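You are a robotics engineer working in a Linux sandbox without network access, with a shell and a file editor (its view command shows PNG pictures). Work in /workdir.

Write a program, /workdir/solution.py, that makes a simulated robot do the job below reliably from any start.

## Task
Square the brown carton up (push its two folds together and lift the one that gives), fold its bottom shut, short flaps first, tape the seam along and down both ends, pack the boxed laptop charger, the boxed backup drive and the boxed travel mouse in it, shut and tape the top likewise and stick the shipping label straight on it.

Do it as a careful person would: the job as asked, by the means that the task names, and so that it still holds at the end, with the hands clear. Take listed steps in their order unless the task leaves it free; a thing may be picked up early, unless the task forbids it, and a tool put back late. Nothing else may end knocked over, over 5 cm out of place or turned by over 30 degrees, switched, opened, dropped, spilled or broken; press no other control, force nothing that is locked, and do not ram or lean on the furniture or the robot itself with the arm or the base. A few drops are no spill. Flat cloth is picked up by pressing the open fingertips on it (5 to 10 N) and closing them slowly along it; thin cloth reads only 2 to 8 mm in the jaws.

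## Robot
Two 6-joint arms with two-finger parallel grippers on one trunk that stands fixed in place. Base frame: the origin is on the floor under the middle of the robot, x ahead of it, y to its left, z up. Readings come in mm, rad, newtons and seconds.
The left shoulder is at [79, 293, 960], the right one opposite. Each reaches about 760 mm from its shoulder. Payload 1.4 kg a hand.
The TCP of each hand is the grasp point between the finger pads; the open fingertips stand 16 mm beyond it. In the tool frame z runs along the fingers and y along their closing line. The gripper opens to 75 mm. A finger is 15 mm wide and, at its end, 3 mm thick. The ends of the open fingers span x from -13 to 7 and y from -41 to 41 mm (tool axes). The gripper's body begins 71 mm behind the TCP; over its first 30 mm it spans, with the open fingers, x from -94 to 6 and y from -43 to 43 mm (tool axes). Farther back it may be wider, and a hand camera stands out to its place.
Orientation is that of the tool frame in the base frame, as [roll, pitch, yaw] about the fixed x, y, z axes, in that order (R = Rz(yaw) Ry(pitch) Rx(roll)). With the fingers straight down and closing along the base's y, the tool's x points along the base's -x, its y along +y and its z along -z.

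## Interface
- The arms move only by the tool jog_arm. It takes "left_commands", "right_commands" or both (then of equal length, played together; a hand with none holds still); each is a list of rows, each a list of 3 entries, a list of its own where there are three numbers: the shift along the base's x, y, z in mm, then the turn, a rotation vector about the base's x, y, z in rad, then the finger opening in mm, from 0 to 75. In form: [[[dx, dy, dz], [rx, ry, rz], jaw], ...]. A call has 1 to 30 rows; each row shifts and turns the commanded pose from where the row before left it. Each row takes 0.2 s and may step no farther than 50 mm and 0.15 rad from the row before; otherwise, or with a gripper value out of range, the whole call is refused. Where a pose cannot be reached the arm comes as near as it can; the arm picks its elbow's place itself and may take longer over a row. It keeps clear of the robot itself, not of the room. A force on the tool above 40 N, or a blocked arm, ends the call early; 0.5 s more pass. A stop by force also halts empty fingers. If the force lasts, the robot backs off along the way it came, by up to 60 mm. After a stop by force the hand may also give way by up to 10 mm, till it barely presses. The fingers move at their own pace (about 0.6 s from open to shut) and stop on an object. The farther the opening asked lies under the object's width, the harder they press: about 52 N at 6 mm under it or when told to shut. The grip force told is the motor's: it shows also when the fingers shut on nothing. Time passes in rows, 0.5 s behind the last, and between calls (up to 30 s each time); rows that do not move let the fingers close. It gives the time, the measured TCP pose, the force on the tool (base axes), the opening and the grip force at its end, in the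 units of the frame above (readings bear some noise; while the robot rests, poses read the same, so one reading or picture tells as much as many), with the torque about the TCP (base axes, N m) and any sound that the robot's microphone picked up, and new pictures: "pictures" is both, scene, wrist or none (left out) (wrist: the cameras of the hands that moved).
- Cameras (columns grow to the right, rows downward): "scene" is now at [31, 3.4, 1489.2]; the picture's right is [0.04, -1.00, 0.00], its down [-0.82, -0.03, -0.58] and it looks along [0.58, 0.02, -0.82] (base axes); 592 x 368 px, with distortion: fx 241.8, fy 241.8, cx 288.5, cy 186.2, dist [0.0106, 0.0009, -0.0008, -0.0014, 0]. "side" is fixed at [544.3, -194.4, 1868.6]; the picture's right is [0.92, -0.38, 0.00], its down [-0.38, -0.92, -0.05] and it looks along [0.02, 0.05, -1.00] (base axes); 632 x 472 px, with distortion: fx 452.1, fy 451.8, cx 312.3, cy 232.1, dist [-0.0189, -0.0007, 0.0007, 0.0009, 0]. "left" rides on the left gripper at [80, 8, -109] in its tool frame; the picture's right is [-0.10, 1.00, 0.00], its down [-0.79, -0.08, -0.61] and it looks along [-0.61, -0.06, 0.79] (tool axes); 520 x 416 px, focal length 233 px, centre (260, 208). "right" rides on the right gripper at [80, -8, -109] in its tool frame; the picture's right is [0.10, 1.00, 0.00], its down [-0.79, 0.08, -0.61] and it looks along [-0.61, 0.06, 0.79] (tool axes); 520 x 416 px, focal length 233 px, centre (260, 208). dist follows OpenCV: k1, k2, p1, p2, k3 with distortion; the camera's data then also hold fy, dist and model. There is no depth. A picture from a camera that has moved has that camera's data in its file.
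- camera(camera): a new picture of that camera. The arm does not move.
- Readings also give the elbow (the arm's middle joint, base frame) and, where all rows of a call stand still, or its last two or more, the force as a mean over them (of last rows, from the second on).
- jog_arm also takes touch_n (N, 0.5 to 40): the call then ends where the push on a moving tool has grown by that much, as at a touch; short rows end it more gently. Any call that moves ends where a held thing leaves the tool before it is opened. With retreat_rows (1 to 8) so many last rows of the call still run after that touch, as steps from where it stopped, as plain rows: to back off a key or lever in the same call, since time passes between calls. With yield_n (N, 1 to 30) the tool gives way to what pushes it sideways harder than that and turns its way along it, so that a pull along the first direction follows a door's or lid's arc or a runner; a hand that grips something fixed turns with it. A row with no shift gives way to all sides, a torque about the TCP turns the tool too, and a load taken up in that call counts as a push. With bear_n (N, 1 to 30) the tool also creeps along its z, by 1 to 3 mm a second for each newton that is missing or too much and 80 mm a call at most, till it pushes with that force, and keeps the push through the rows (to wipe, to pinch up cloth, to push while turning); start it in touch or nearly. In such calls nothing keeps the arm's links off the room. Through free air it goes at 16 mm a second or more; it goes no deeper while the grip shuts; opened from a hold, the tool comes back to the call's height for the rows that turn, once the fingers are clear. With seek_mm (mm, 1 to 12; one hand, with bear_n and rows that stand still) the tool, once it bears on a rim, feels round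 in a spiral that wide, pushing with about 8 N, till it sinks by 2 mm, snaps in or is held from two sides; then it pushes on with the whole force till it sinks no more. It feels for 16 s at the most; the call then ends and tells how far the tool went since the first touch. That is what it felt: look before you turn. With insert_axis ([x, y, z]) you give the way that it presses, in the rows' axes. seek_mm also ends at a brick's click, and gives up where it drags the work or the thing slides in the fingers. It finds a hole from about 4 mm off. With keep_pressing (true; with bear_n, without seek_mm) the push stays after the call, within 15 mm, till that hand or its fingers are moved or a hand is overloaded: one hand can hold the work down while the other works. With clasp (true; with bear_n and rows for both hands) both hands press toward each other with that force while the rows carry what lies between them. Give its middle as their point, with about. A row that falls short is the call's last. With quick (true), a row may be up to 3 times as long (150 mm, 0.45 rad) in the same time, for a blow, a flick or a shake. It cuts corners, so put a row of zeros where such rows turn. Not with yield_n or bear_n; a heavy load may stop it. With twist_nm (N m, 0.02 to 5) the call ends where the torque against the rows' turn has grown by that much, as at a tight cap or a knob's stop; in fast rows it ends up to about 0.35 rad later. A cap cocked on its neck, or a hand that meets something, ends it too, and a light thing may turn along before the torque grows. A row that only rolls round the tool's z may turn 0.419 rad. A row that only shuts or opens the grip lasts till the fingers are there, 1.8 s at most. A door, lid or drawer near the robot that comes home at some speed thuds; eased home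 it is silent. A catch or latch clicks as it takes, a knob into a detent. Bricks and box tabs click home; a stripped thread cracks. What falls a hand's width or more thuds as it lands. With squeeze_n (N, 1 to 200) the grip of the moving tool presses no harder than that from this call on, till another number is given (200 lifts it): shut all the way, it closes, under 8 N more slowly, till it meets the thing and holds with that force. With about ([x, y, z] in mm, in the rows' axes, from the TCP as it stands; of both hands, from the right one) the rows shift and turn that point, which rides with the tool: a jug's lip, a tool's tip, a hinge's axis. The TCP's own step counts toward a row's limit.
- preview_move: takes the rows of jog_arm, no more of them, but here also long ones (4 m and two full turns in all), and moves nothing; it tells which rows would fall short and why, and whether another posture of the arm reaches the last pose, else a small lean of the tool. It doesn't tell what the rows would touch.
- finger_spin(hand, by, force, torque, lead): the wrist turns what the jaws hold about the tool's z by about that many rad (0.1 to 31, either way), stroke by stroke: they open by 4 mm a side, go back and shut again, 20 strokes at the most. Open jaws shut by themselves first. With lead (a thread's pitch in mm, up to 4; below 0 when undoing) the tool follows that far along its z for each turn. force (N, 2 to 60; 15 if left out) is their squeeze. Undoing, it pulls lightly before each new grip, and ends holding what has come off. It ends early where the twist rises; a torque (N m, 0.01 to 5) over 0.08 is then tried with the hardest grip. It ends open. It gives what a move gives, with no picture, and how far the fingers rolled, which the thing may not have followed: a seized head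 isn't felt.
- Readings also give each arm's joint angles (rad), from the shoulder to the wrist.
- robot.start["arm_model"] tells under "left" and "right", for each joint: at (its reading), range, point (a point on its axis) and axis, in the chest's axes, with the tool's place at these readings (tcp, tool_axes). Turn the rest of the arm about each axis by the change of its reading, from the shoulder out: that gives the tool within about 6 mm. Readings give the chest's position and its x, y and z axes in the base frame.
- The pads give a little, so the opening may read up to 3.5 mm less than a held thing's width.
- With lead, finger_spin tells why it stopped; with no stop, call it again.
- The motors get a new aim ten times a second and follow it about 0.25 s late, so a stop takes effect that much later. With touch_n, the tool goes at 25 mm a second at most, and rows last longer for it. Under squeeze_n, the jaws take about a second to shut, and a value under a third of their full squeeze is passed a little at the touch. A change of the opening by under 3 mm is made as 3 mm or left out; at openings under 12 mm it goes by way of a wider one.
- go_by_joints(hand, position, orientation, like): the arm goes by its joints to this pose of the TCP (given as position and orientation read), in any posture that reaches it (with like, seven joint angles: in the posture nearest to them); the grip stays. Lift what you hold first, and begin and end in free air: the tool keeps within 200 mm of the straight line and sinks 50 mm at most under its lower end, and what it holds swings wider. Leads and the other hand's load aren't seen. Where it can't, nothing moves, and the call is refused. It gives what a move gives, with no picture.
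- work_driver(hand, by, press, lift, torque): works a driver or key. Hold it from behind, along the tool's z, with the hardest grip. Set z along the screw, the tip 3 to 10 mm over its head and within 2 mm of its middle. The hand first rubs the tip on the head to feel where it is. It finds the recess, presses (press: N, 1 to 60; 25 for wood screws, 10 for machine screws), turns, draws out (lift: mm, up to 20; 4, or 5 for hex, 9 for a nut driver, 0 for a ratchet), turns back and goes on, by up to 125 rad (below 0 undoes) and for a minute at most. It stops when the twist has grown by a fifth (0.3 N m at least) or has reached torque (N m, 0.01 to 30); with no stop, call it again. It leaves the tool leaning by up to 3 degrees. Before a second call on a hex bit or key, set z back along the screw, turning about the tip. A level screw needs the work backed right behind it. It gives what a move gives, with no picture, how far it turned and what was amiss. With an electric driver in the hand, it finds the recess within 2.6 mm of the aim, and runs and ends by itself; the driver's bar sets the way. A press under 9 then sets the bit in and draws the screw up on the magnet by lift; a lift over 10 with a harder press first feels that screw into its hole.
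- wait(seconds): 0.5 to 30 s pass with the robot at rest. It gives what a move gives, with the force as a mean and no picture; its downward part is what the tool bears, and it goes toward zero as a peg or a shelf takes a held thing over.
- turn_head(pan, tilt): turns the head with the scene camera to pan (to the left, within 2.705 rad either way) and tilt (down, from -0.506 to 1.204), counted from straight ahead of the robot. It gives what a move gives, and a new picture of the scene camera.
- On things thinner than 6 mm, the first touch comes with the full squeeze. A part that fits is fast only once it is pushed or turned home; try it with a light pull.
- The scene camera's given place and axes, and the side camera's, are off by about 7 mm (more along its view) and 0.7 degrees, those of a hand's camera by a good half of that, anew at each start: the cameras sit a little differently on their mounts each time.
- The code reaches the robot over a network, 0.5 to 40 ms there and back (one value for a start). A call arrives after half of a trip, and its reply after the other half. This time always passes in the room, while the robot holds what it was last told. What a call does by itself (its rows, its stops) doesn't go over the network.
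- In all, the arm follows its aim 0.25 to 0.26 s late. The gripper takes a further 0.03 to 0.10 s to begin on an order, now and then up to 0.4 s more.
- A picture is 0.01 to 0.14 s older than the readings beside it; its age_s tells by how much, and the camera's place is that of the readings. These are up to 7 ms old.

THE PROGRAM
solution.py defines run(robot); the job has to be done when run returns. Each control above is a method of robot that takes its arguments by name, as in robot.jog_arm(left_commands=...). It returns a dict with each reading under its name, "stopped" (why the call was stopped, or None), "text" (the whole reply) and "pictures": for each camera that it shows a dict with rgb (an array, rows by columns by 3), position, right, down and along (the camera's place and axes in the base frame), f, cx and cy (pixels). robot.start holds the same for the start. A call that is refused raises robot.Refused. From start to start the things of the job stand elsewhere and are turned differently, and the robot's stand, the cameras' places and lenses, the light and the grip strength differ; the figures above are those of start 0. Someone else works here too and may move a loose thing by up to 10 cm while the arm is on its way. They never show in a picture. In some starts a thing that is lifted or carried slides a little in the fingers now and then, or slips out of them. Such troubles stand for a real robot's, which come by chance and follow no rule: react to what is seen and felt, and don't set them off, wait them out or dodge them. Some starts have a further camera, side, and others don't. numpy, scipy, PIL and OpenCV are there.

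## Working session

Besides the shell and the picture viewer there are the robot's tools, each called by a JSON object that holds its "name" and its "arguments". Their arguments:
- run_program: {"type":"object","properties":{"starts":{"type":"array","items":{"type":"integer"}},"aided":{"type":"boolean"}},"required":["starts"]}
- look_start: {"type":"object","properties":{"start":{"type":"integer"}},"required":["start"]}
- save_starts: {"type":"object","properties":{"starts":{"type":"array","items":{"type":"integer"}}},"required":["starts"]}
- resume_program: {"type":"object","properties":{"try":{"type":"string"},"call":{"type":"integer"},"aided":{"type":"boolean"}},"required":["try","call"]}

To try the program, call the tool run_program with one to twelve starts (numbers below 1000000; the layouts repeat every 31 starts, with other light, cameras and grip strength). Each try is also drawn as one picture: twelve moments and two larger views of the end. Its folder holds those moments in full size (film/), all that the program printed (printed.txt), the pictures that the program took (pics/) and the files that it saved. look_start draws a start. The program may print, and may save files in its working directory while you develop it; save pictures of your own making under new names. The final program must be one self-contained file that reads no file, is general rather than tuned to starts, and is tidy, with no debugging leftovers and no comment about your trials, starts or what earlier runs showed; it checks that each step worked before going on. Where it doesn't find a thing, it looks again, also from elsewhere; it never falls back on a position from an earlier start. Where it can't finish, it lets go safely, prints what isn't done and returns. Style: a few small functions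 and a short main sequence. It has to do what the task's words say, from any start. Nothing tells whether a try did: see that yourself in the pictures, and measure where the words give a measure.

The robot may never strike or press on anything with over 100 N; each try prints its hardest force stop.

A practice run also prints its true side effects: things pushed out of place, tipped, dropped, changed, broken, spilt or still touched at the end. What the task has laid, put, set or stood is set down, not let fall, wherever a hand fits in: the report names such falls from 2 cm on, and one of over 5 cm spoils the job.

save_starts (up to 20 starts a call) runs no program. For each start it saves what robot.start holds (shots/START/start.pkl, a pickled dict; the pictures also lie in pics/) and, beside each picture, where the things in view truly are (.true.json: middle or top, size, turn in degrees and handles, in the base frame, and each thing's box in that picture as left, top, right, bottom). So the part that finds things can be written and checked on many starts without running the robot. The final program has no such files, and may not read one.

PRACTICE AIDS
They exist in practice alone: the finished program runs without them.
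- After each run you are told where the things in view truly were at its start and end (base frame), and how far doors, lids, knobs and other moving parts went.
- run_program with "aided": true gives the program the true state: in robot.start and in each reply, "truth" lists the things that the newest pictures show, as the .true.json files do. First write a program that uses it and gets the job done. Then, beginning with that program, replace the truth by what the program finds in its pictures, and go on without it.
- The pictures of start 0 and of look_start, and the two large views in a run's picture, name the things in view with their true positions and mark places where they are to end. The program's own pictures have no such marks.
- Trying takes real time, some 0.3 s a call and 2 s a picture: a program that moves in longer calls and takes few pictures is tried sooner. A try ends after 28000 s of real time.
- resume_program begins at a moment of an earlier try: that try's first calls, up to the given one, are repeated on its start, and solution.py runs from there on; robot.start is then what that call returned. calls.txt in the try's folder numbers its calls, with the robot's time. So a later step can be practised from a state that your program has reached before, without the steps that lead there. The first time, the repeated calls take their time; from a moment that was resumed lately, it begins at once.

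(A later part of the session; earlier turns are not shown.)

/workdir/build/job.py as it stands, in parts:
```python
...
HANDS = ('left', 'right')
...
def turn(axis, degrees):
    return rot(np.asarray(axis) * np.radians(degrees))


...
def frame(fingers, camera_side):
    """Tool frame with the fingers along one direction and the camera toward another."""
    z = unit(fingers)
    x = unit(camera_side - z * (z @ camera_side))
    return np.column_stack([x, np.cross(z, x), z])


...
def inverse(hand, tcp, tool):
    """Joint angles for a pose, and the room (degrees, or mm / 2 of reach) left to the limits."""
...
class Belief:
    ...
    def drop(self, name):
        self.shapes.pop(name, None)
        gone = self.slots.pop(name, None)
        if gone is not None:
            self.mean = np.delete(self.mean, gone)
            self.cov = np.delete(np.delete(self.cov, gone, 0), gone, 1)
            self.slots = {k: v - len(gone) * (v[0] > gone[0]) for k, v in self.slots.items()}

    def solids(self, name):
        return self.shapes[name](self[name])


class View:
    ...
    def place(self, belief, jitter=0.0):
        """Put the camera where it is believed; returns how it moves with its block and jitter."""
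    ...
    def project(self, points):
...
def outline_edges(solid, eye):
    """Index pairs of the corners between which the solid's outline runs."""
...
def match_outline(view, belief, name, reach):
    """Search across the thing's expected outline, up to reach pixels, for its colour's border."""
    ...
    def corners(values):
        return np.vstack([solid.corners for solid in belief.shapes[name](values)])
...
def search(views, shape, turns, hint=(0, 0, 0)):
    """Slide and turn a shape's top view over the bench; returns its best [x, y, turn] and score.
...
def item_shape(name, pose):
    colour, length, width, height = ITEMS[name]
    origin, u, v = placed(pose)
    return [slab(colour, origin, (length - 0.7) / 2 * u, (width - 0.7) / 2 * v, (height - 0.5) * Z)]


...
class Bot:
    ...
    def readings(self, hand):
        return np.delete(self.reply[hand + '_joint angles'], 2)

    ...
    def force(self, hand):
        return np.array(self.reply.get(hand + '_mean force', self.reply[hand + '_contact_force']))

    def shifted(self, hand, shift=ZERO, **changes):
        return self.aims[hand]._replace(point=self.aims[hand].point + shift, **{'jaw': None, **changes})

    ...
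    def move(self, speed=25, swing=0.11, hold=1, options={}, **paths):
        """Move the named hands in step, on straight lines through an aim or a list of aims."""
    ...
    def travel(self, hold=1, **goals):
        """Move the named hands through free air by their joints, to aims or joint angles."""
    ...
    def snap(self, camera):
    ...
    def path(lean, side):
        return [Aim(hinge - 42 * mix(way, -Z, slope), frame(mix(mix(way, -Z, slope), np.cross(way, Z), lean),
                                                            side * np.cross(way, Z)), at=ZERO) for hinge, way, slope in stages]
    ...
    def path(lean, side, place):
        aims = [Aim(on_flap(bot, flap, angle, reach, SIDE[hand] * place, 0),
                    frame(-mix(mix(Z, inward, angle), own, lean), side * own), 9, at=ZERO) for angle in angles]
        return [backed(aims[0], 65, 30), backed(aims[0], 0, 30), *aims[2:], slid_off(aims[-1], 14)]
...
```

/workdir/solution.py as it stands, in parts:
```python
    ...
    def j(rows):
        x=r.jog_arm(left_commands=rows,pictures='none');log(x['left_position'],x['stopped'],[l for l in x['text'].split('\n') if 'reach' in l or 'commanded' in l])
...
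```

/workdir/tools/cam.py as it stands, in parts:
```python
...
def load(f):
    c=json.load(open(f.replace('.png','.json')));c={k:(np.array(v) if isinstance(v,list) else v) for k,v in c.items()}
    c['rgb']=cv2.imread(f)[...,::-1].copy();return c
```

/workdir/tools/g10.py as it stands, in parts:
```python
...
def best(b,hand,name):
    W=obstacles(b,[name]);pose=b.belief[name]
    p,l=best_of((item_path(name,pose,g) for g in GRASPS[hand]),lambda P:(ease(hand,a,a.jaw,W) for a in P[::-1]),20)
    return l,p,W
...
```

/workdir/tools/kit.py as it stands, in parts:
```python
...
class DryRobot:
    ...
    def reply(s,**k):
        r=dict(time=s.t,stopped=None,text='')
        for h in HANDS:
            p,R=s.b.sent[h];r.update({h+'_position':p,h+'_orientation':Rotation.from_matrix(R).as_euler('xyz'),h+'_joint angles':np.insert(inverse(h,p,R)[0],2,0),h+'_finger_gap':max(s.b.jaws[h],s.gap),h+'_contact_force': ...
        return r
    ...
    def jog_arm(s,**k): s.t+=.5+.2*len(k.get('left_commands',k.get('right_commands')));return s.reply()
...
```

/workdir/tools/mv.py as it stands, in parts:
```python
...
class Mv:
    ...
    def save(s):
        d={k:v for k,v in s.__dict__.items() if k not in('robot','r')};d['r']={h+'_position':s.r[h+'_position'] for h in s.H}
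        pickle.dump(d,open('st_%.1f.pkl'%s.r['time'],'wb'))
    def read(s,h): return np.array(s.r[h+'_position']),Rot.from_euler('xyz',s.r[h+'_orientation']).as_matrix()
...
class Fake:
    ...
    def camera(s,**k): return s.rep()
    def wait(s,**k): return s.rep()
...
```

```bash
cd /workdir && cat > /tmp/t2.py <<'EOF'
import sys; sys.path.insert(0,'/workdir/tools')
from kit import *
for r in sorted(glob.glob('/workdir/runs/12[01]_*')):
    fs=sorted(glob.glob(r+'/mark_*.pkl'),key=lambda f:float(f.split('mark_')[1][:-4]))
    for f in fs[:1]+fs[-1:]:
        B=pickle.load(open(f,'rb'))[0]['belief']
        print(r[14:],f.split('mark_')[1][:4],*[(np.degrees(B[h][:6]),B[h][6:9]) for h in HANDS])
EOF
python3 /tmp/t2.py | sed -E 's/array//g; s/ +/ /g; s/[(),]//g'
```

```text
121_start0 108. [-0.2 -0.5 -0.3 -1.3 0.3 1.8] [-6.  -2.8 -0.6] [-0.7 -1.  0.8 1.3 -3.4 2.5] [10.9 -8.2 -2.7]
121_start0 390. [-0.2 -0.5 -0.2 -1.4 0.3 1.7] [-8.5 -4.4 -0.4] [-0.7 -1.  0.7 1.4 -3.3 2.5] [ 8.8 -9.8 -3.3]
121_start100 107. [-0.5 -0.1 0.2 -0.4 -0.6 -3.2] [ 0.3 -2.9 1.4] [-0.7 -1.  0.  -4.5 -1.5 0.8] [-17.8 -0.6 -0.8]
121_start100 691. [-0.4 -0.2 0.1 -0.2 -0.6 -3.3] [ 0.1 -5.2 0.6] [-0.8 -0.8 -0.1 -4.5 -1.7 0.8] [-19.4 -2.9 0.7]
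121_start102 107. [-0.3 -0.6 0.5 1.3 0.3 2.8] [ 8.4 -1.8 -0.2] [-0.1 -0.9 0.7 2.  -0.8 -1.4] [15.4 -2.4 -2.6]
121_start102 1411 [-0.3 -0.5 0.2 1.7 0.2 2.4] [ 6.1 -3.5 -0.7] [-0.1 -0.7 0.7 1.9 -0.6 -1.1] [13.4 -4.5 -1.2]
121_start14 106. [-0.7 -0.4 0.5 5.4 -0.3 2.2] [23.2 -1.7 -2.7] [ 0.2 -1.1 -0.1 -2.6 0.6 -0.6] [-8.1 0.2 -2.6]
121_start14 1181 [-0.4 -0.4 0.4 5.6 -0.3 2. ] [23.1 -6.9 -2.7] [ 0.1 -0.8 0.1 -3.1 0.8 -0.3] [-11.9 -6.2 0.4]
121_start17 106. [-0.5 -0.6 -0.1 -2.4 -0.5 -0.3] [-10.5 -2.4 -0.4] [-0.6 -1.  0.  3.1 -1.1 -4.5] [12.6 1.8 -5.3]
121_start17 369. [-0.5 -0.6 -0.1 -2.3 -0.5 -0.3] [-11.4 -4.2 -1. ] [-0.5 -1.1 0.1 3.1 -1.1 -4.5] [12.4 0.6 -5.5]
121_start25 106. [ 0.  -0.3 -0.4 -2.4 -1.1 -1. ] [-8.9 3.6 -0.5] [ 0.3 -0.9 0.2 2.6 1.7 -4.2] [ 9.8 6.8 -4.5]
121_start25 944. [ 0.  -0.2 -0.7 -2.1 -1.3 -1.1] [-11.  1.3 0. ] [ 0.2 -0.7 0.  2.8 1.7 -4.2] [ 7.9 4.2 -4. ]
121_start3 107. [-0.7 -0.3 0.7 2.  0.6 -1.3] [12.4 -7.1 -0. ] [-0.6 -0.8 0.6 -1.5 -2.4 -2.2] [ 2.6 -2.4 0.7]
121_start3 493. [-0.6 -0.5 0.6 2.4 0.6 -1.5] [ 9.7 -8.4 -1.6] [-0.6 -0.8 0.5 -1.4 -2.2 -2.1] [-0.7 -3.8 0.4]
121_start5 106. [-0.2 -0.7 -0.2 0.9 -0.1 -0.3] [ 2.8 -1.6 -2.3] [-0.1 -0.7 -0.1 1.4 1.  1. ] [ 6.2 2.  -3.3]
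121_start5 1421 [ 0.  -0.8 -0.  0.8 -0.2 -0.3] [ 2.9 -2.9 -2.4] [-0.1 -0.6 0.  1.3 1.1 1.2] [ 3.8 -0.3 -2.3]
```

```bash
cd /workdir && cat >> /tmp/t.py <<'EOF'
v=views[1];im=j['rgb'].copy();B.set('drive',[363,41,60.6],[1,1,1],SOUGHT['drive'][0]);B.drop('charger')
for name in B.shapes:
    for s in B.solids(name):
        for i,k in outline_edges(s,v.eye):
            P=np.linspace(s.corners[i],s.corners[k],20);P=P[(P-v.eye)@v.axes[:,2]>30]
            if len(P)>1: cv2.polylines(im,[v.project(P).round().astype(np.int32)],False,(255,255,0))
Image.fromarray(cv2.resize(im,None,fx=1.6,fy=1.6)).save('/tmp/o.png')
EOF
python3 /tmp/t.py >/dev/null; grep -n "camera\|jog" runs/121_start100/calls.txt | sed -n '/^54[0-6]/p' | cut -c1-300; tail -12 runs/121_start100/calls.txt | cut -c1-250
```

```text
501 869.5 s jog_arm
502 870.2 s go_by_joints
503 870.2 s camera
504 873.6 s jog_arm
505 873.6 s camera
506 876.9 s jog_arm
507 878.2 s jog_arm
508 883.6 s jog_arm
509 885.0 s jog_arm
510 885.0 s camera
511 885.0 s camera
512 885.2 s camera
```

View /tmp/o.png

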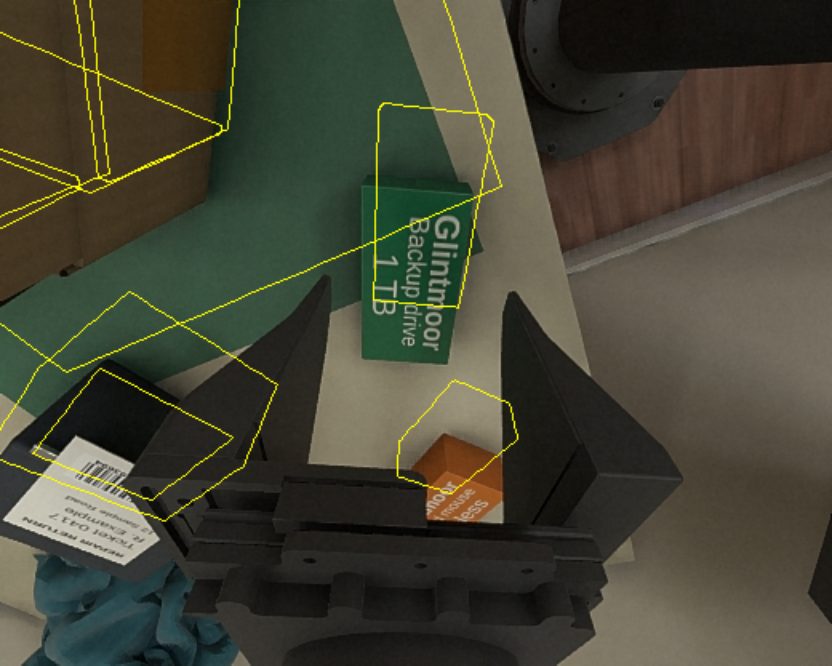

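```bash
cd /workdir && cat > /tmp/t3.py <<'EOF'
exec(open('/tmp/t.py').read().split("print(search(")[0])
from scipy.optimize import least_squares
v=views[1];B.set('drive',[363,41,60.6],[1,1,1],SOUGHT['drive'][0])
mat=B.solids('mat')[0].corners;mc=mat[np.argmin(np.linalg.norm(mat[:,:2]-[340,40],axis=1))]
dr=item_shape('drive',[363,41,60.6])[0].corners[4:]
P=np.vstack([dr,mc]);obs=np.array([[280,226],[294,115],[226,111],[226,225],[301,157]])
for js in ([0],[1],[2],[3],[4],[3,4],[1,2,3],[0,1,2,3,4,5]):
    def f(x):
        dq=np.zeros(6);dq[js]=x;v.place(B,dq);return np.r_[(v.project(P)-obs).ravel(),x*5]
    r=least_squares(f,np.zeros(len(js)));print(js,np.degrees(r.x),np.sqrt((r.fun**2).mean()))
EOF
python3 /tmp/t3.py | tail -8; sed -n 415,440p runs/121_start100/log.txt | sed -E 's/ +/ /g' | cut -c1-130; cat runs/121_start100/pics/530_right.json; for f in runs/121_start100/pics/{4,5}*_right.json; do echo $f $(cut -c1-45 $f); done
```

```text
[0] [-0.3] 27.0542250311591
[1] [4.9] 6.0903824967280995
[2] [5.1] 2.0872845989556215
[3] [6.3] 5.416820496068876
[4] [0.5] 27.085049308873558
[3, 4] [6.3 0.8] 4.602973492301081
[1, 2, 3] [  7.7 -10.    9.2] 1.7182430276037723
[0, 1, 2, 3, 4, 5] [  0.5   7.9 -10.5   9.6   1.4   1.8] 1.39811103398191
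arrive:684 702 l [346 94 777] e [-3 3 1] [0 0 1] F [-1 1 -1] g71 
pick_item:1905 705 l [347 93 775] e [-3 2 0] [0 0 0] F [0 0 0] g54 
pick_item:1909 707 l [346 94 849] e [-2 2 -3] [0 0 0] F [-1 1 -3] g54 
 # spot (340, 60, 90) 16.328220757487884
go:897 708 l [338 60 851] e [-2 0 -1] [-1 0 1] F [-2 1 -3] g54 
put_item:1916 709 l [338 60 852] e [-2 0 0] [-1 0 1] F [-1 2 -2] g54 
arrive:681 712 l [338 60 810] e [-2 0 1] [0 0 1] F [-1 0 -1] g54 
arrive:684 712 l [338 61 809] e [-4 1 1] [0 0 0] F [-2 1 -1] g54 
put_item:1918 715 l [338 61 777] e [-4 0 1] [0 0 0] F [ 0 0 -2] g54 
 > put charger [ 516 -113 787] yaw -46.0 tilt 90 bbf=90.2 fbf=90.2 ftf=-6.0 lbf=89.8 lw=89.9 rbf=89.8 
put_item:1922 716 l [339 61 777] e [-3 1 1] [0 0 0] F [0 0 0] g60 
put_item:1924 718 l [338 63 848] e [-2 3 -4] [0 0 0] F [-1 1 -1] g60 
go:897 723 l [ 440 302 1329] e [ 0 2 -9] [1 1 0] F [0 0 0] g60 
 # ease right 14 (0, 90, -90)
go:897 729 r [341 61 854] e [1 1 2] [ 0 -1 -1] F [1 0 0] g71 
 # confirm charger 0.9 [340. 60. 90.] [340. 60. 90.]
 # fit confirm charger 0.78 [340. 58.8 90.4] 
pick_item:1903 731 r [339 60 813] e [-1 1 4] [ 0 0 -1] F [0 0 1] g71 
arrive:681 733 r [341 59 780] e [1 0 3] [ 0 0 -1] F [0 1 1] g71 
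arrive:684 734 r [340 60 778] e [0 2 3] [ 0 0 -1] F [0 0 1] g71 
pick_item:1905 737 r [341 61 775] e [1 3 0] [0 0 0] F [-1 -1 0] g54 
pick_item:1909 739 r [342 60 846] e [ 2 1 -6] [ 0 0 -1] F [ 0 0 -3] g54 
go:896 742 r [ 415 -61 1044] e [25 13 -1] [ 2 -5 1] F [ 1 0 -2] g54 !!2
go:897 745 r [ 460 -171 976] e [-2 0 -4] [-1 1 1] F [ 2 0 -1] g54 
 # fit glance carton 0.44 [ 458.8 -168.3 133.2 1. -1.2 0.4 1.1 -3.7] ERR along -0.8 across -2.4 yaw -0.6
go:897 747 r [ 460 -171 976] e [-1 0 -4] [-1 1 1] F [ 2 0 -2] g54 
{"position": [341.4, -32.3, 962.0], "right": [-0.9221, 0.3867, -0.0149], "down": [0.3126, 0.767, 0.5603], "along": [0.2281, 0.512, -0.8282], "f": 233.3, "cx": 260.0, "cy": 208.0, "age_s": 0.043}runs/121_start100/pics/417_right.json {"position": [270.2, -362.5, 1106.3], "right"
runs/121_start100/pics/438_right.json {"position": [271.1, -362.3, 1104.9], "right"
runs/121_start100/pics/461_right.json {"position": [359.0, -20.4, 971.0], "right":
runs/121_start100/pics/470_right.json {"position": [384.9, -133.8, 1078.8], "right"
runs/121_start100/pics/500_right.json {"position": [337.2, -32.0, 960.5], "right":
runs/121_start100/pics/515_right.json {"position": [342.3, -32.2, 961.6], "right":
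runs/121_start100/pics/530_right.json {"position": [341.4, -32.3, 962.0], "right":
runs/121_start100/pics/545_right.json {"position": [342.0, -32.8, 961.9], "right":
```

```bash
cd /workdir && tools/sol <<'EOF'
def probe(tag):
    v=b.snap('right');best=[]
    for dq in np.arange(-9,9.1,0.5):
        v.place(b.belief,np.radians(dq)*np.eye(6)[3]);n=0
        for name in b.belief.shapes:
            m=match_outline(v,b.belief,name,3);n+=len(m.trust)
        best.append((n,dq))
    log('PROBE',tag,max(best),I(np.degrees(b.readings('right'))),I(np.degrees(inverse('right',*b.sent['right'])[0])),b.force('right'),b.reply['right_ft_torque'])
go(b,'left',REST)
for p,h in (((340,60,854),90),((361,43,845),60),((361,43,845),90),((361,43,845),30),((361,43,900),60),((340,20,845),60),((340,60,854),60)):
    go(b,'right',Aim(np.array(p,float),turn(Z,h)@frame(-Z,-X),68,at=ZERO));probe((p,h))
go(b,'right',REST)
go(b,'right',Aim(np.array((361,43,845.)),turn(Z,60)@frame(-Z,-X),68,at=ZERO));probe('again')
b.move(right=b.shifted('right'),hold=10);probe('later')
EOF
```

```text
(no output)
```

{"name": "resume_program", "arguments": {"try": "121_start100", "call": 406, "aided": true}}

```text
start 100: the program ran to its end; ended at 738 s after 23 calls; force stops 0; side effects: none; picture: runs/125_start100/film.png
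truly, at the start (base frame, mm): brown carton middle [408.0, -149.0, 742.0], turned -79.0 degrees; boxed laptop charger middle [348.0, 95.0, 757.0], turned -79.0 degrees; brown carton inside top [369.0, -156.0, 818.0], turned -79.0 degrees; boxed backup drive middle [454.0, 88.0, 752.0], turned -91.0 degrees; boxed travel mouse middle [418.0, 230.0, 758.0], turned -144.0 degrees; shipping label middle [581.0, 83.0, 815.0], turned -72.0 degrees; brown carton left bottom flap middle [324.0, -135.0, 748.0], turned to 0.0 degrees (shut 90.0, open 0.0); brown carton left wall middle [402.0, -119.0, 748.0], turned to 2.0 degrees (shut 90.0, open 0.0); brown carton front bottom flap middle [326.0, -165.0, 742.0], turned to 0.0 degrees (shut 90.0, open 0.0); brown carton back bottom flap middle [355.0, -312.0, 751.0], turned to 0.0 degrees (shut 90.0, open 0.0); brown carton back wall middle [437.0, -295.0, 751.0], turned to 178.0 degrees (shut 90.0, open 0.0); brown carton left top flap middle [480.0, -103.0, 748.0], turned to 0.0 degrees (shut 90.0, open 0.0); brown carton front top flap middle [490.0, -132.0, 742.0], turned to 0.0 degrees (shut 90.0, open 0.0); brown carton back top flap middle [520.0, -279.0, 751.0], turned to 0.0 degrees (shut 90.0, open 0.0); label feeder middle [606.0, 91.0, 777.0], turned -72.0 degrees; red tape gun middle [472.0, -542.0, 769.0], turned -5.0 degrees
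truly, at the end (base frame, mm): brown carton middle [516.0, -113.0, 787.0], turned -46.0 degrees; boxed laptop charger middle [348.0, 95.0, 757.0], turned -79.0 degrees; brown carton inside top [460.0, -166.0, 748.0], turned -46.0 degrees; boxed backup drive middle [454.0, 88.0, 752.0], turned -91.0 degrees; boxed travel mouse middle [418.0, 230.0, 758.0], turned -144.0 degrees; shipping label middle [581.0, 83.0, 815.0], turned -72.0 degrees; brown carton left top flap middle [386.0, -89.0, 867.0], turned to 0.2 degrees (shut 90.0, open 0.0); brown carton left wall middle [386.0, -89.0, 787.0], turned to 89.9 degrees (shut 90.0, open 0.0); brown carton left bottom flap middle [412.0, -116.0, 746.0], turned to 89.8 degrees (shut 90.0, open 0.0); brown carton front top flap middle [518.0, -110.0, 871.0], turned to -6.0 degrees (shut 90.0, open 0.0); brown carton front bottom flap middle [488.0, -139.0, 742.0], turned to 90.2 degrees (shut 90.0, open 0.0); label feeder middle [606.0, 91.0, 777.0], turned -72.0 degrees; brown carton back top flap middle [405.0, -219.0, 871.0], turned to 1.1 degrees (shut 90.0, open 0.0); brown carton back bottom flap middle [432.0, -193.0, 742.0], turned to 90.2 degrees (shut 90.0, open 0.0); brown carton back wall middle [405.0, -219.0, 787.0], turned to 90.1 degrees (shut 90.0, open 0.0); brown carton right top flap middle [534.0, -243.0, 867.0], turned to 0.0 degrees (shut 90.0, open 0.0)
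truly, parts that move: brown carton left bottom flap turns from 90 (shut) to 0 (open) degrees: 0 at the start, 0 to 90 on the way, 89.8 at the end; brown carton left wall turns from 90 (shut) to 0 (open) degrees: 2 at the start, 2 to 135 on the way, 89.9 at the end; brown carton front bottom flap turns from 90 (shut) to 0 (open) degrees: 0 at the start, -14.9 to 90.3 on the way, 90.2 at the end; brown carton back bottom flap turns from 90 (shut) to 0 (open) degrees: 0 at the start, -24.7 to 90.3 on the way, 90.2 at the end; brown carton back wall turns from 90 (shut) to 0 (open) degrees: 178 at the start, 45 to 178 on the way, 90.1 at the end; brown carton left top flap turns from 90 (shut) to 0 (open) degrees: 0 at the start, 0 to 3.4 on the way, 0.2 at the end; brown carton front top flap turns from 90 (shut) to 0 (open) degrees: 0 at the start, -27 to 5.7 on the way, -6 at the end; brown carton back top flap turns from 90 (shut) to 0 (open) degrees: 0 at the start, -0.8 to 2.4 on the way, 1.1 at the end
```

```bash
cd /workdir && cat $(ls -d runs/* | sort -V | tail -1)/log.txt | sed -E 's/ +/ /g' | cut -c1-200
```

```text
 ? left joints allow a turn about the tool's z of: [2.094, -1.92]
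go:908 695 l [ 439 300 1333] e [ 0 0 -5] [1 1 0] F [ 0 -1 0] g75 
 ? right joints allow a turn about the tool's z of: [0.0, -1.396]
go:907 700 r [380 123 918] e [-6 -6 -2] [1 0 1] F [-1 -1 0] g75 !!0
go:908 702 r [342 65 858] e [2 5 4] [ 1 -1 1] F [-2 -1 0] g68 
PROBE ((340, 60, 854), 90) (48, np.float64(6.5)) [ 54 62 39 82 91 -38] [ 54 62 39 83 92 -37] [-2.2 -1.4 -0.2] [0.02, 0.02, -0.01]
go:908 705 r [362 46 846] e [1 3 1] [0 0 1] F [-1 -1 1] g68 
PROBE ((361, 43, 845), 60) (153, np.float64(0.5)) [ 49 68 30 87 91 -13] [ 49 67 31 86 92 -13] [-0.8 -1.4 0.7] [0.04, 0.02, 0.08]
go:908 708 r [360 44 843] e [-1 1 -2] [ 0 0 -1] F [1 2 1] g68 
PROBE ((361, 43, 845), 90) (153, np.float64(0.5)) [ 51 63 41 81 91 -39] [ 51 62 42 81 92 -40] [1.4 1.7 0.6] [0.01, -0.01, -0.01]
go:908 712 r [364 46 847] e [3 3 2] [1 0 1] F [-2 -1 0] g68 
PROBE ((361, 43, 845), 30) (109, np.float64(0.5)) [47 67 31 86 91 14] [47 67 33 85 92 15] [-1.9 -1.1 0.4] [0.02, -0.02, 0.0]
go:908 715 r [387 75 889] e [ 26 32 -11] [ 9 -8 -1] F [ 1 0 -1] g68 !!-1
 # ANCHOR right [ 26.3 31.9 -11.1]
PROBE ((361, 43, 900), 60) (157, np.float64(0.0)) [ 49 68 17 86 91 -12] [ 49 70 14 88 92 -13] [ 0. 0.3 -1.1] [-0.02, 0.06, 0.02]
go:908 718 r [339 18 846] e [-1 -2 1] [ 0 0 -1] F [-2 -2 -1] g68 
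PROBE ((340, 20, 845), 60) (53, np.float64(8.5)) [ 49 53 58 73 92 -12] [ 49 54 57 74 92 -13] [-1.6 -1.9 -1.3] [-0.02, -0.02, -0.03]
go:908 722 r [344 64 855] e [4 4 1] [ 1 -1 1] F [1 2 0] g68 
PROBE ((340, 60, 854), 60) (127, np.float64(-2.0)) [ 52 68 27 89 92 -10] [ 52 67 29 88 92 -10] [ 1.1 1.5 -0.2] [-0.03, 0.0, 0.01]
go:908 728 r [ 439 -301 1333] e [ 0 -1 -5] [-1 1 0] F [1 0 2] g68 
go:907 733 r [405 94 906] e [-4 -7 0] [ 1 -1 -1] F [-1 0 0] g68 !!0
go:908 735 r [359 40 847] e [-2 -3 2] [0 0 0] F [-2 -2 1] g68 
PROBE again (101, np.float64(2.0)) [ 49 65 35 84 92 -12] [ 49 67 31 86 92 -13] [-2.3 -1.6 0.8] [0.02, -0.05, 0.01]
run:18 738 r [361 42 848] e [ 0 -1 3] [ 0 -1 0] F [-2 -2 0] g68 
PROBE later (161, np.float64(0.0)) [ 49 66 34 84 92 -12] [ 49 67 31 86 92 -13] [-1.8 -2. -0.3] [0.0, -0.03, -0.04]
```

```bash
cd /workdir && tools/sol <<'EOF'
def probe(tag):
    r=b.robot.camera(camera='right');p=r['pictures']['right'];v=b.snap('right');best=[]
    for dq in np.arange(-9,12.1,0.5):
        v.place(b.belief,np.radians(dq)*np.eye(6)[3]);n=0
        for name in b.belief.shapes:
            m=match_outline(v,b.belief,name,3);n+=len(m.trust)
        best.append((n,float(dq)))
    log('PROBE',tag,max(best),np.degrees(b.readings('right')),np.degrees(inverse('right',*b.sent['right'])[0]),p['position'],p.get('age_s'),r.get('right_joint angles'))
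go(b,'left',REST)
A=lambda p,h:Aim(np.array(p,float),turn(Z,h)@frame(-Z,-X),68,at=ZERO)
for p,h in (((340,60,854),90),((361,43,880),60),((340,20,845),60)):
    go(b,'right',A(p,h));probe((p,h))
    for n in (1,3,10):
        b.move(right=b.shifted('right'),hold=n);probe(n)
EOF
```

```text
(no output)
```

{"name": "resume_program", "arguments": {"try": "121_start100", "call": 406, "aided": true}}

```text
start 100: the program ran to its end; ended at 735 s after 39 calls; force stops 0; side effects: none; picture: runs/126_start100/film.png
truly, at the start (base frame, mm): brown carton middle [408.0, -149.0, 742.0], turned -79.0 degrees; boxed laptop charger middle [348.0, 95.0, 757.0], turned -79.0 degrees; brown carton inside top [369.0, -156.0, 818.0], turned -79.0 degrees; boxed backup drive middle [454.0, 88.0, 752.0], turned -91.0 degrees; boxed travel mouse middle [418.0, 230.0, 758.0], turned -144.0 degrees; shipping label middle [581.0, 83.0, 815.0], turned -72.0 degrees; brown carton left bottom flap middle [324.0, -135.0, 748.0], turned to 0.0 degrees (shut 90.0, open 0.0); brown carton left wall middle [402.0, -119.0, 748.0], turned to 2.0 degrees (shut 90.0, open 0.0); brown carton front bottom flap middle [326.0, -165.0, 742.0], turned to 0.0 degrees (shut 90.0, open 0.0); brown carton back bottom flap middle [355.0, -312.0, 751.0], turned to 0.0 degrees (shut 90.0, open 0.0); brown carton back wall middle [437.0, -295.0, 751.0], turned to 178.0 degrees (shut 90.0, open 0.0); brown carton left top flap middle [480.0, -103.0, 748.0], turned to 0.0 degrees (shut 90.0, open 0.0); brown carton front top flap middle [490.0, -132.0, 742.0], turned to 0.0 degrees (shut 90.0, open 0.0); brown carton back top flap middle [520.0, -279.0, 751.0], turned to 0.0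 degrees (shut 90.0, open 0.0); label feeder middle [606.0, 91.0, 777.0], turned -72.0 degrees; red tape gun middle [472.0, -542.0, 769.0], turned -5.0 degrees
truly, at the end (base frame, mm): brown carton middle [516.0, -113.0, 787.0], turned -46.0 degrees; boxed laptop charger middle [348.0, 95.0, 757.0], turned -79.0 degrees; boxed backup drive middle [454.0, 88.0, 752.0], turned -91.0 degrees; boxed travel mouse middle [418.0, 230.0, 758.0], turned -144.0 degrees; shipping label middle [581.0, 83.0, 815.0], turned -72.0 degrees; brown carton left top flap middle [386.0, -89.0, 867.0], turned to 0.2 degrees (shut 90.0, open 0.0); brown carton left wall middle [386.0, -89.0, 787.0], turned to 89.9 degrees (shut 90.0, open 0.0); brown carton left bottom flap middle [412.0, -116.0, 746.0], turned to 89.8 degrees (shut 90.0, open 0.0); brown carton front top flap middle [518.0, -110.0, 871.0], turned to -6.0 degrees (shut 90.0, open 0.0); brown carton front bottom flap middle [488.0, -139.0, 742.0], turned to 90.2 degrees (shut 90.0, open 0.0); brown carton back top flap middle [405.0, -219.0, 871.0], turned to 1.1 degrees (shut 90.0, open 0.0); brown carton back bottom flap middle [432.0, -193.0, 742.0], turned to 90.2 degrees (shut 90.0, open 0.0); brown carton back wall middle [405.0, -219.0, 787.0], turned to 90.1 degrees (shut 90.0, open 0.0); label feeder middle [606.0, 91.0, 777.0], turned -72.0 degrees; brown carton right bottom flap middle [508.0, -216.0, 746.0], turned to 89.8 degrees (shut 90.0, open 0.0); brown carton right top flap middle [534.0, -243.0, 867.0], turned to 0.0 degrees (shut 90.0, open 0.0)
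truly, parts that move: brown carton left bottom flap turns from 90 (shut) to 0 (open) degrees: 0 at the start, 0 to 89.8 on the way, 89.8 at the end; brown carton left wall turns from 90 (shut) to 0 (open) degrees: 2 at the start, 2 to 89.9 on the way, 89.9 at the end; brown carton front bottom flap turns from 90 (shut) to 0 (open) degrees: 0 at the start, 0 to 90.2 on the way, 90.2 at the end; brown carton back bottom flap turns from 90 (shut) to 0 (open) degrees: 0 at the start, 0 to 90.2 on the way, 90.2 at the end; brown carton back wall turns from 90 (shut) to 0 (open) degrees: 178 at the start, 90.1 to 178 on the way, 90.1 at the end; brown carton left top flap turns from 90 (shut) to 0 (open) degrees: 0 at the start, 0 to 0.2 on the way, 0.2 at the end; brown carton front top flap turns from 90 (shut) to 0 (open) degrees: 0 at the start, -6 to 0 on the way, -6 at the end; brown carton back top flap turns from 90 (shut) to 0 (open) degrees: 0 at the start, 0 to 1.1 on the way, 1.1 at the end
```

```bash
cd /workdir && cat $(ls -d runs/* | sort -V | tail -1)/log.txt | grep -v "^run\|?" | sed -E 's/ +/ /g' | cut -c1-200
```

```text
go:908 695 l [ 439 300 1333] e [ 0 0 -5] [1 1 0] F [ 0 -1 0] g75 
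go:907 700 r [380 123 918] e [-6 -6 -2] [1 0 1] F [-1 -1 0] g75 !!0
go:908 702 r [343 65 858] e [3 5 4] [ 1 -1 1] F [-2 -2 -1] g68 
PROBE ((340, 60, 854), 90) (52, 6.0) [ 54.5 61.9 38.8 82.4 91.3 -37.8] [ 54.5 62.1 39.3 82.9 91.7 -37.2] [362.2 -18.1 973.5] 0.039 None
PROBE 1 (149, 0.5) [ 54.5 62.3 38.5 83. 91.3 -37.8] [ 54.5 62.1 39.3 82.9 91.7 -37.2] [361.6 -18.5 973.3] 0.045 None
PROBE 3 (153, 0.5) [ 54.5 62.3 38.5 83.1 91.3 -37.8] [ 54.5 62.1 39.3 82.9 91.7 -37.2] [361.7 -18.4 973.2] 0.043 None
PROBE 10 (148, 0.5) [ 54.5 62.3 38.4 83.1 91.3 -37.7] [ 54.5 62.1 39.3 82.9 91.7 -37.2] [361.7 -18.4 973.2] 0.038 None
go:908 714 r [382 70 868] e [ 21 27 -12] [ 6 -5 1] F [0 0 0] g68 
 # ANCHOR right [ 20.8 27. -11.8]
PROBE ((361, 43, 880), 60) (140, 0.5) [ 49.3 69.5 18.8 84.5 91.4 -13. ] [ 49.1 72. 14. 87.5 91.7 -12.6] [354.2 -13.8 975.8] 0.03 None
PROBE 1 (151, 0.0) [ 49.2 70. 17.5 85.3 91.4 -13. ] [ 49.1 72. 14. 87.5 91.7 -12.6] [354.2 -14.2 976.4] 0.032 None
PROBE 3 (145, 0.0) [ 49.2 70. 17.5 85.3 91.4 -13. ] [ 49.1 72. 14. 87.5 91.7 -12.6] [354.3 -14.2 976.4] 0.05 None
PROBE 10 (151, 0.0) [ 49.2 70.1 17.5 85.3 91.4 -13. ] [ 49.1 72. 14. 87.5 91.7 -12.6] [354.4 -14.3 976.3] 0.039 None
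go:908 727 r [339 20 845] e [-1 0 0] [0 0 1] F [-2 -2 1] g68 
PROBE ((340, 20, 845), 60) (57, 10.5) [ 49.2 53.6 57.5 73.1 91.7 -13.1] [ 49.1 53.9 56.9 73.6 91.7 -12.5] [319.3 -55.7 963.3] 0.028 None
PROBE 1 (148, -0.5) [ 49.2 53.6 57.2 73.3 91.7 -13.1] [ 49.1 53.9 56.9 73.6 91.7 -12.5] [319.8 -55. 964.4] 0.034 None
PROBE 3 (148, -0.5) [ 49.2 53.6 57.2 73.3 91.7 -13.1] [ 49.1 53.9 56.9 73.6 91.7 -12.5] [319.9 -55. 964.4] 0.028 None
PROBE 10 (141, -0.5) [ 49.2 53.6 57.1 73.3 91.7 -13.1] [ 49.1 53.9 56.9 73.6 91.7 -12.5] [319.9 -54.9 964.4] 0.03 None
```

```bash
cd /workdir && tools/sol <<'EOF'
def probe(tag):
    v=b.snap('right');best=[]
    for dq in np.arange(-12,12.1,0.5):
        v.place(b.belief,np.radians(dq)*np.eye(6)[3]);n=0
        for name in b.belief.shapes:
            m=match_outline(v,b.belief,name,3);n+=len(m.trust)
        best.append((n,float(dq)))
    log('PROBE',tag,max(best),np.degrees(b.readings('right')),b.reply['time'])
go(b,'left',REST)
A=lambda p,h:Aim(np.array(p,float),turn(Z,h)@frame(-Z,-X),68,at=ZERO)
go(b,'right',A((361,43,860),60))
for n in (0,1,2,3,5):
    b.travel(hold=n,right=A((330,0,845),60));probe(n)
    b.travel(hold=n,right=A((361,43,860),60));probe(n)
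b.travel(hold=1,right=A((330,0,845),60));b.reply=b.robot.wait(seconds=0.5);probe('wait')
b.move(10,right=A((361,43,860),60));probe('move10')
b.move(25,right=A((330,0,845),60));probe('move25')
EOF
```

```text
(no output)
```

{"name": "resume_program", "arguments": {"try": "121_start100", "call": 406}}

```text
start 100: the program ran to its end; ended at 752 s after 31 calls; force stops 0; side effects: none; picture: runs/127_start100/film.png
truly, at the start (base frame, mm): brown carton middle [408.0, -149.0, 742.0], turned -79.0 degrees; boxed laptop charger middle [348.0, 95.0, 757.0], turned -79.0 degrees; brown carton inside top [369.0, -156.0, 818.0], turned -79.0 degrees; boxed backup drive middle [454.0, 88.0, 752.0], turned -91.0 degrees; boxed travel mouse middle [418.0, 230.0, 758.0], turned -144.0 degrees; shipping label middle [581.0, 83.0, 815.0], turned -72.0 degrees; brown carton left bottom flap middle [324.0, -135.0, 748.0], turned to 0.0 degrees (shut 90.0, open 0.0); brown carton left wall middle [402.0, -119.0, 748.0], turned to 2.0 degrees (shut 90.0, open 0.0); brown carton front bottom flap middle [326.0, -165.0, 742.0], turned to 0.0 degrees (shut 90.0, open 0.0); brown carton back bottom flap middle [355.0, -312.0, 751.0], turned to 0.0 degrees (shut 90.0, open 0.0); brown carton back wall middle [437.0, -295.0, 751.0], turned to 178.0 degrees (shut 90.0, open 0.0); brown carton left top flap middle [480.0, -103.0, 748.0], turned to 0.0 degrees (shut 90.0, open 0.0); brown carton front top flap middle [490.0, -132.0, 742.0], turned to 0.0 degrees (shut 90.0, open 0.0); brown carton back top flap middle [520.0, -279.0, 751.0], turned to 0.0 degrees (shut 90.0, open 0.0); label feeder middle [606.0, 91.0, 777.0], turned -72.0 degrees;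 red tape gun middle [472.0, -542.0, 769.0], turned -5.0 degrees
truly, at the end (base frame, mm): brown carton middle [516.0, -113.0, 787.0], turned -46.0 degrees; boxed laptop charger middle [348.0, 95.0, 757.0], turned -79.0 degrees; boxed backup drive middle [454.0, 88.0, 752.0], turned -91.0 degrees; boxed travel mouse middle [418.0, 230.0, 758.0], turned -144.0 degrees; shipping label middle [581.0, 83.0, 815.0], turned -72.0 degrees; brown carton left wall middle [386.0, -89.0, 787.0], turned to 89.9 degrees (shut 90.0, open 0.0); brown carton left top flap middle [386.0, -89.0, 867.0], turned to 0.2 degrees (shut 90.0, open 0.0); brown carton left bottom flap middle [412.0, -116.0, 746.0], turned to 89.8 degrees (shut 90.0, open 0.0); brown carton back wall middle [405.0, -219.0, 787.0], turned to 90.1 degrees (shut 90.0, open 0.0); brown carton back top flap middle [405.0, -219.0, 871.0], turned to 1.1 degrees (shut 90.0, open 0.0); brown carton back bottom flap middle [432.0, -193.0, 742.0], turned to 90.2 degrees (shut 90.0, open 0.0); brown carton front bottom flap middle [488.0, -139.0, 742.0], turned to 90.2 degrees (shut 90.0, open 0.0); brown carton front top flap middle [518.0, -110.0, 871.0], turned to -6.0 degrees (shut 90.0, open 0.0); brown carton right bottom flap middle [508.0, -216.0, 746.0], turned to 89.8 degrees (shut 90.0, open 0.0); brown carton right wall middle [534.0, -243.0, 787.0], turned to 89.9 degrees (shut 90.0, open 0.0); brown carton right top flap middle [534.0, -243.0, 867.0], turned to 0.0 degrees (shut 90.0, open 0.0)
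truly, parts that move: brown carton left bottom flap turns from 90 (shut) to 0 (open) degrees: 0 at the start, 0 to 89.8 on the way, 89.8 at the end; brown carton left wall turns from 90 (shut) to 0 (open) degrees: 2 at the start, 2 to 89.9 on the way, 89.9 at the end; brown carton front bottom flap turns from 90 (shut) to 0 (open) degrees: 0 at the start, 0 to 90.2 on the way, 90.2 at the end; brown carton back bottom flap turns from 90 (shut) to 0 (open) degrees: 0 at the start, 0 to 90.2 on the way, 90.2 at the end; brown carton back wall turns from 90 (shut) to 0 (open) degrees: 178 at the start, 90.1 to 178 on the way, 90.1 at the end; brown carton left top flap turns from 90 (shut) to 0 (open) degrees: 0 at the start, 0 to 0.2 on the way, 0.2 at the end; brown carton front top flap turns from 90 (shut) to 0 (open) degrees: 0 at the start, -6 to 0 on the way, -6 at the end; brown carton back top flap turns from 90 (shut) to 0 (open) degrees: 0 at the start, 0 to 1.1 on the way, 1.1 at the end
```

```bash
cd /workdir && cat $(ls -d runs/* | sort -V | tail -1)/log.txt | grep "PROBE\|FAIL" | sed -E 's/ +/ /g' | cut -c1-200
```

```text
PROBE 0 (50, 5.5) [ 48.6 48. 68.6 69. 91.4 -13.2] 705.0
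PROBE 0 (56, -6.0) [ 49.1 69.5 23.9 88.8 91.3 -12.8] 708.6
PROBE 1 (37, 6.0) [ 48.5 48. 68.8 68.7 91.4 -13.1] 712.3
PROBE 1 (62, -4.5) [ 49.1 68.6 24.9 87.8 91.4 -12.8] 716.1
PROBE 2 (72, 3.0) [ 48.5 47.9 68.7 68.7 91.4 -13.1] 719.9
PROBE 2 (101, -3.0) [ 49.1 69. 24.6 87.9 91.4 -12.9] 723.9
PROBE 3 (85, 1.5) [ 48.5 48. 68.8 68.6 91.4 -13.1] 727.9
PROBE 3 (170, -0.5) [ 49.1 68.3 25.9 87.3 91.4 -12.8] 732.1
PROBE 5 (102, -0.5) [ 48.6 47.9 68.6 68.6 91.5 -13.1] 736.5
PROBE 5 (170, 0.5) [ 49.2 68.1 26.2 87.3 91.4 -12.8] 741.1
PROBE wait (94, -0.5) [ 48.5 47.7 69.1 68.2 91.5 -13.1] 745.8
PROBE move10 (57, -5.5) [ 49. 69.2 25.3 87.5 91.4 -12.8] 749.0
PROBE move25 (56, 10.5) [ 48.5 47. 69. 67.8 91.5 -13.1] 751.6
```

```bash
cd /workdir && tools/sol <<'EOF'
r=b.robot;z=[0,0,0]
G=lambda p:cv2.cvtColor(np.asarray(p['rgb'],np.uint8),cv2.COLOR_RGB2GRAY)[:170].astype(np.float32)
def cam(): return r.camera(camera='right')['pictures']['right']
last=cam()
for d,own,hold in ((-20,0,1),(20,0,1),(-20,1,1),(20,1,0),(-20,0,0),(20,0,3)):
    x=r.jog_arm(right_commands=[[[0,d,0],z,75]]*3+[[z,z,75]]*hold,pictures='wrist' if own else 'none')
    p=x['pictures']['right'] if own else cam()
    r.wait(seconds=2);q=cam()
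    log(d,own,hold,'whole',np.round(cv2.phaseCorrelate(G(last),G(q))[0],1),'stale',np.round(cv2.phaseCorrelate(G(p),G(q))[0],1),np.subtract(q['position'],p['position']),p.get('age_s'));last=q
EOF
```

```text
(no output)
```

{"name": "run_program", "arguments": {"starts": [100]}}

```text
start 100: the program ran to its end; ended at 23 s after 23 calls; force stops 0; side effects: none; picture: runs/128_start100/film.png
truly, at the start (base frame, mm): brown carton middle [408.0, -149.0, 742.0], turned -79.0 degrees; boxed laptop charger middle [348.0, 95.0, 757.0], turned -79.0 degrees; brown carton inside top [369.0, -156.0, 818.0], turned -79.0 degrees; boxed backup drive middle [454.0, 88.0, 752.0], turned -91.0 degrees; boxed travel mouse middle [418.0, 230.0, 758.0], turned -144.0 degrees; shipping label middle [581.0, 83.0, 815.0], turned -72.0 degrees; brown carton left bottom flap middle [324.0, -135.0, 748.0], turned to 0.0 degrees (shut 90.0, open 0.0); brown carton left wall middle [402.0, -119.0, 748.0], turned to 2.0 degrees (shut 90.0, open 0.0); brown carton front bottom flap middle [326.0, -165.0, 742.0], turned to 0.0 degrees (shut 90.0, open 0.0); brown carton back bottom flap middle [355.0, -312.0, 751.0], turned to 0.0 degrees (shut 90.0, open 0.0); brown carton back wall middle [437.0, -295.0, 751.0], turned to 178.0 degrees (shut 90.0, open 0.0); brown carton left top flap middle [480.0, -103.0, 748.0], turned to 0.0 degrees (shut 90.0, open 0.0); brown carton front top flap middle [490.0, -132.0, 742.0], turned to 0.0 degrees (shut 90.0, open 0.0); brown carton back top flap middle [520.0, -279.0, 751.0], turned to 0.0 degrees (shut 90.0, open 0.0); label feeder middle [606.0, 91.0, 777.0], turned -72.0 degrees; red tape gun middle [472.0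, -542.0, 769.0], turned -5.0 degrees
truly, at the end (base frame, mm): brown carton middle [408.0, -149.0, 742.0], turned -79.0 degrees; boxed laptop charger middle [348.0, 95.0, 757.0], turned -79.0 degrees; brown carton inside top [369.0, -156.0, 818.0], turned -79.0 degrees; boxed backup drive middle [454.0, 88.0, 752.0], turned -91.0 degrees; boxed travel mouse middle [418.0, 230.0, 758.0], turned -144.0 degrees; shipping label middle [581.0, 83.0, 815.0], turned -72.0 degrees; brown carton left bottom flap middle [324.0, -135.0, 748.0], turned to 0.0 degrees (shut 90.0, open 0.0); brown carton left wall middle [402.0, -119.0, 748.0], turned to 2.0 degrees (shut 90.0, open 0.0); brown carton front bottom flap middle [326.0, -165.0, 742.0], turned to 0.0 degrees (shut 90.0, open 0.0); brown carton back bottom flap middle [355.0, -312.0, 751.0], turned to 0.0 degrees (shut 90.0, open 0.0); brown carton back wall middle [437.0, -295.0, 751.0], turned to 178.0 degrees (shut 90.0, open 0.0); brown carton left top flap middle [480.0, -103.0, 748.0], turned to 0.0 degrees (shut 90.0, open 0.0); brown carton front top flap middle [490.0, -132.0, 742.0], turned to 0.0 degrees (shut 90.0, open 0.0); brown carton back top flap middle [520.0, -279.0, 751.0], turned to 0.0 degrees (shut 90.0, open 0.0); label feeder middle [606.0, 91.0, 777.0], turned -72.0 degrees; red tape gun middle [472.0, -542.0, 769.0], turned -5.0 degrees
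truly, parts that move: brown carton left bottom flap turns from 90 (shut) to 0 (open) degrees: 0 at the start, 0 to 0 on the way, 0 at the end; brown carton left wall turns from 90 (shut) to 0 (open) degrees: 2 at the start, 2 to 2 on the way, 2 at the end; brown carton front bottom flap turns from 90 (shut) to 0 (open) degrees: 0 at the start, 0 to 0 on the way, 0 at the end; brown carton back bottom flap turns from 90 (shut) to 0 (open) degrees: 0 at the start, 0 to 0 on the way, 0 at the end; brown carton back wall turns from 90 (shut) to 0 (open) degrees: 178 at the start, 178 to 178 on the way, 178 at the end; brown carton left top flap turns from 90 (shut) to 0 (open) degrees: 0 at the start, 0 to 0 on the way, 0 at the end; brown carton front top flap turns from 90 (shut) to 0 (open) degrees: 0 at the start, 0 to 0 on the way, 0 at the end; brown carton back top flap turns from 90 (shut) to 0 (open) degrees: 0 at the start, 0 to 0 on the way, 0 at the end
```

{"name": "resume_program", "arguments": {"try": "121_start100", "call": 406}}

```text
start 100: the program ran to its end; ended at 714 s after 23 calls; force stops 0; side effects: none; picture: runs/129_start100/film.png
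truly, at the start (base frame, mm): brown carton middle [408.0, -149.0, 742.0], turned -79.0 degrees; boxed laptop charger middle [348.0, 95.0, 757.0], turned -79.0 degrees; brown carton inside top [369.0, -156.0, 818.0], turned -79.0 degrees; boxed backup drive middle [454.0, 88.0, 752.0], turned -91.0 degrees; boxed travel mouse middle [418.0, 230.0, 758.0], turned -144.0 degrees; shipping label middle [581.0, 83.0, 815.0], turned -72.0 degrees; brown carton left bottom flap middle [324.0, -135.0, 748.0], turned to 0.0 degrees (shut 90.0, open 0.0); brown carton left wall middle [402.0, -119.0, 748.0], turned to 2.0 degrees (shut 90.0, open 0.0); brown carton front bottom flap middle [326.0, -165.0, 742.0], turned to 0.0 degrees (shut 90.0, open 0.0); brown carton back bottom flap middle [355.0, -312.0, 751.0], turned to 0.0 degrees (shut 90.0, open 0.0); brown carton back wall middle [437.0, -295.0, 751.0], turned to 178.0 degrees (shut 90.0, open 0.0); brown carton left top flap middle [480.0, -103.0, 748.0], turned to 0.0 degrees (shut 90.0, open 0.0); brown carton front top flap middle [490.0, -132.0, 742.0], turned to 0.0 degrees (shut 90.0, open 0.0); brown carton back top flap middle [520.0, -279.0, 751.0], turned to 0.0 degrees (shut 90.0, open 0.0); label feeder middle [606.0, 91.0, 777.0], turned -72.0 degrees; red tape gun middle [472.0, -542.0, 769.0], turned -5.0 degrees
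truly, at the end (base frame, mm): brown carton middle [516.0, -113.0, 787.0], turned -46.0 degrees; boxed laptop charger middle [348.0, 95.0, 757.0], turned -79.0 degrees; brown carton inside top [460.0, -166.0, 748.0], turned -46.0 degrees; boxed backup drive middle [454.0, 88.0, 752.0], turned -91.0 degrees; boxed travel mouse middle [418.0, 230.0, 758.0], turned -144.0 degrees; shipping label middle [581.0, 83.0, 815.0], turned -72.0 degrees; brown carton left top flap middle [386.0, -89.0, 867.0], turned to 0.2 degrees (shut 90.0, open 0.0); brown carton back top flap middle [405.0, -219.0, 871.0], turned to 1.1 degrees (shut 90.0, open 0.0); brown carton front top flap middle [518.0, -110.0, 871.0], turned to -6.0 degrees (shut 90.0, open 0.0); brown carton right top flap middle [534.0, -243.0, 867.0], turned to 0.0 degrees (shut 90.0, open 0.0); brown carton left wall middle [386.0, -89.0, 787.0], turned to 89.9 degrees (shut 90.0, open 0.0); brown carton back wall middle [405.0, -219.0, 787.0], turned to 90.1 degrees (shut 90.0, open 0.0); brown carton left bottom flap middle [412.0, -116.0, 746.0], turned to 89.8 degrees (shut 90.0, open 0.0); brown carton right wall middle [534.0, -243.0, 787.0], turned to 89.9 degrees (shut 90.0, open 0.0); brown carton back bottom flap middle [432.0, -193.0, 742.0], turned to 90.2 degrees (shut 90.0, open 0.0); brown carton front bottom flap middle [488.0, -139.0, 742.0], turned to 90.2 degrees (shut 90.0, open 0.0)
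truly, parts that move: brown carton left bottom flap turns from 90 (shut) to 0 (open) degrees: 0 at the start, 0 to 89.8 on the way, 89.8 at the end; brown carton left wall turns from 90 (shut) to 0 (open) degrees: 2 at the start, 2 to 89.9 on the way, 89.9 at the end; brown carton front bottom flap turns from 90 (shut) to 0 (open) degrees: 0 at the start, 0 to 90.2 on the way, 90.2 at the end; brown carton back bottom flap turns from 90 (shut) to 0 (open) degrees: 0 at the start, 0 to 90.2 on the way, 90.2 at the end; brown carton back wall turns from 90 (shut) to 0 (open) degrees: 178 at the start, 90.1 to 178 on the way, 90.1 at the end; brown carton left top flap turns from 90 (shut) to 0 (open) degrees: 0 at the start, 0 to 0.2 on the way, 0.2 at the end; brown carton front top flap turns from 90 (shut) to 0 (open) degrees: 0 at the start, -6 to 0 on the way, -6 at the end; brown carton back top flap turns from 90 (shut) to 0 (open) degrees: 0 at the start, 0 to 1.1 on the way, 1.1 at the end
```

```bash
cd /workdir && for d in $(ls -d runs/* | sort -V | tail -2); do cat $d/log.txt | sed -E 's/ +/ /g' | cut -c1-200; done
```

```text
 ? right joints allow a turn about the tool's z of: [1.92, -2.269]
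-20 0 1 whole [45.3 2.4] stale [-0.1 0.2] [ 0. -0.2 -0.1] 0.053
20 0 1 whole [-45.7 -3.6] stale [ 0. -0.2] [0. 0.2 0.2] 0.048
-20 1 1 whole [44.8 3.6] stale [-0.1 0.2] [-0.1 -0.2 0. ] 0.033
20 1 0 whole [-46. -2.7] stale [ 0.7 -2.9] [ 0. 1.4 -0.2] 0.043
-20 0 0 whole [45.5 3.4] stale [0.1 0.5] [-0.2 -1. -0.1] 0.038
20 0 3 whole [-45.3 -3.9] stale [-0. -0.2] [0.1 0. 0. ] 0.023
 ? right joints allow a turn about the tool's z of: [3.142, -1.047]
-20 0 1 whole [-1.1 0.3] stale [-0.5 -0.1] [ 0.2 -0.1 0. ] 0.032
20 0 1 whole [-0.3 -0.1] stale [1. 0.2] [ 0.1 0.4 -0.2] 0.027
-20 1 1 whole [0.2 0.1] stale [-0.8 -0.2] [ 0. -0.1 0.2] 0.036
20 1 0 whole [-0.3 0.1] stale [0.4 1.6] [-0.3 1.2 -0.5] 0.022
-20 0 0 whole [ 0.2 -0.2] stale [-4. -0.5] [ 0.2 -0.1 0. ] 0.041
20 0 3 whole [-0.2 0.2] stale [-0.1 0.1] [-0.1 0. -0.1] 0.035
```

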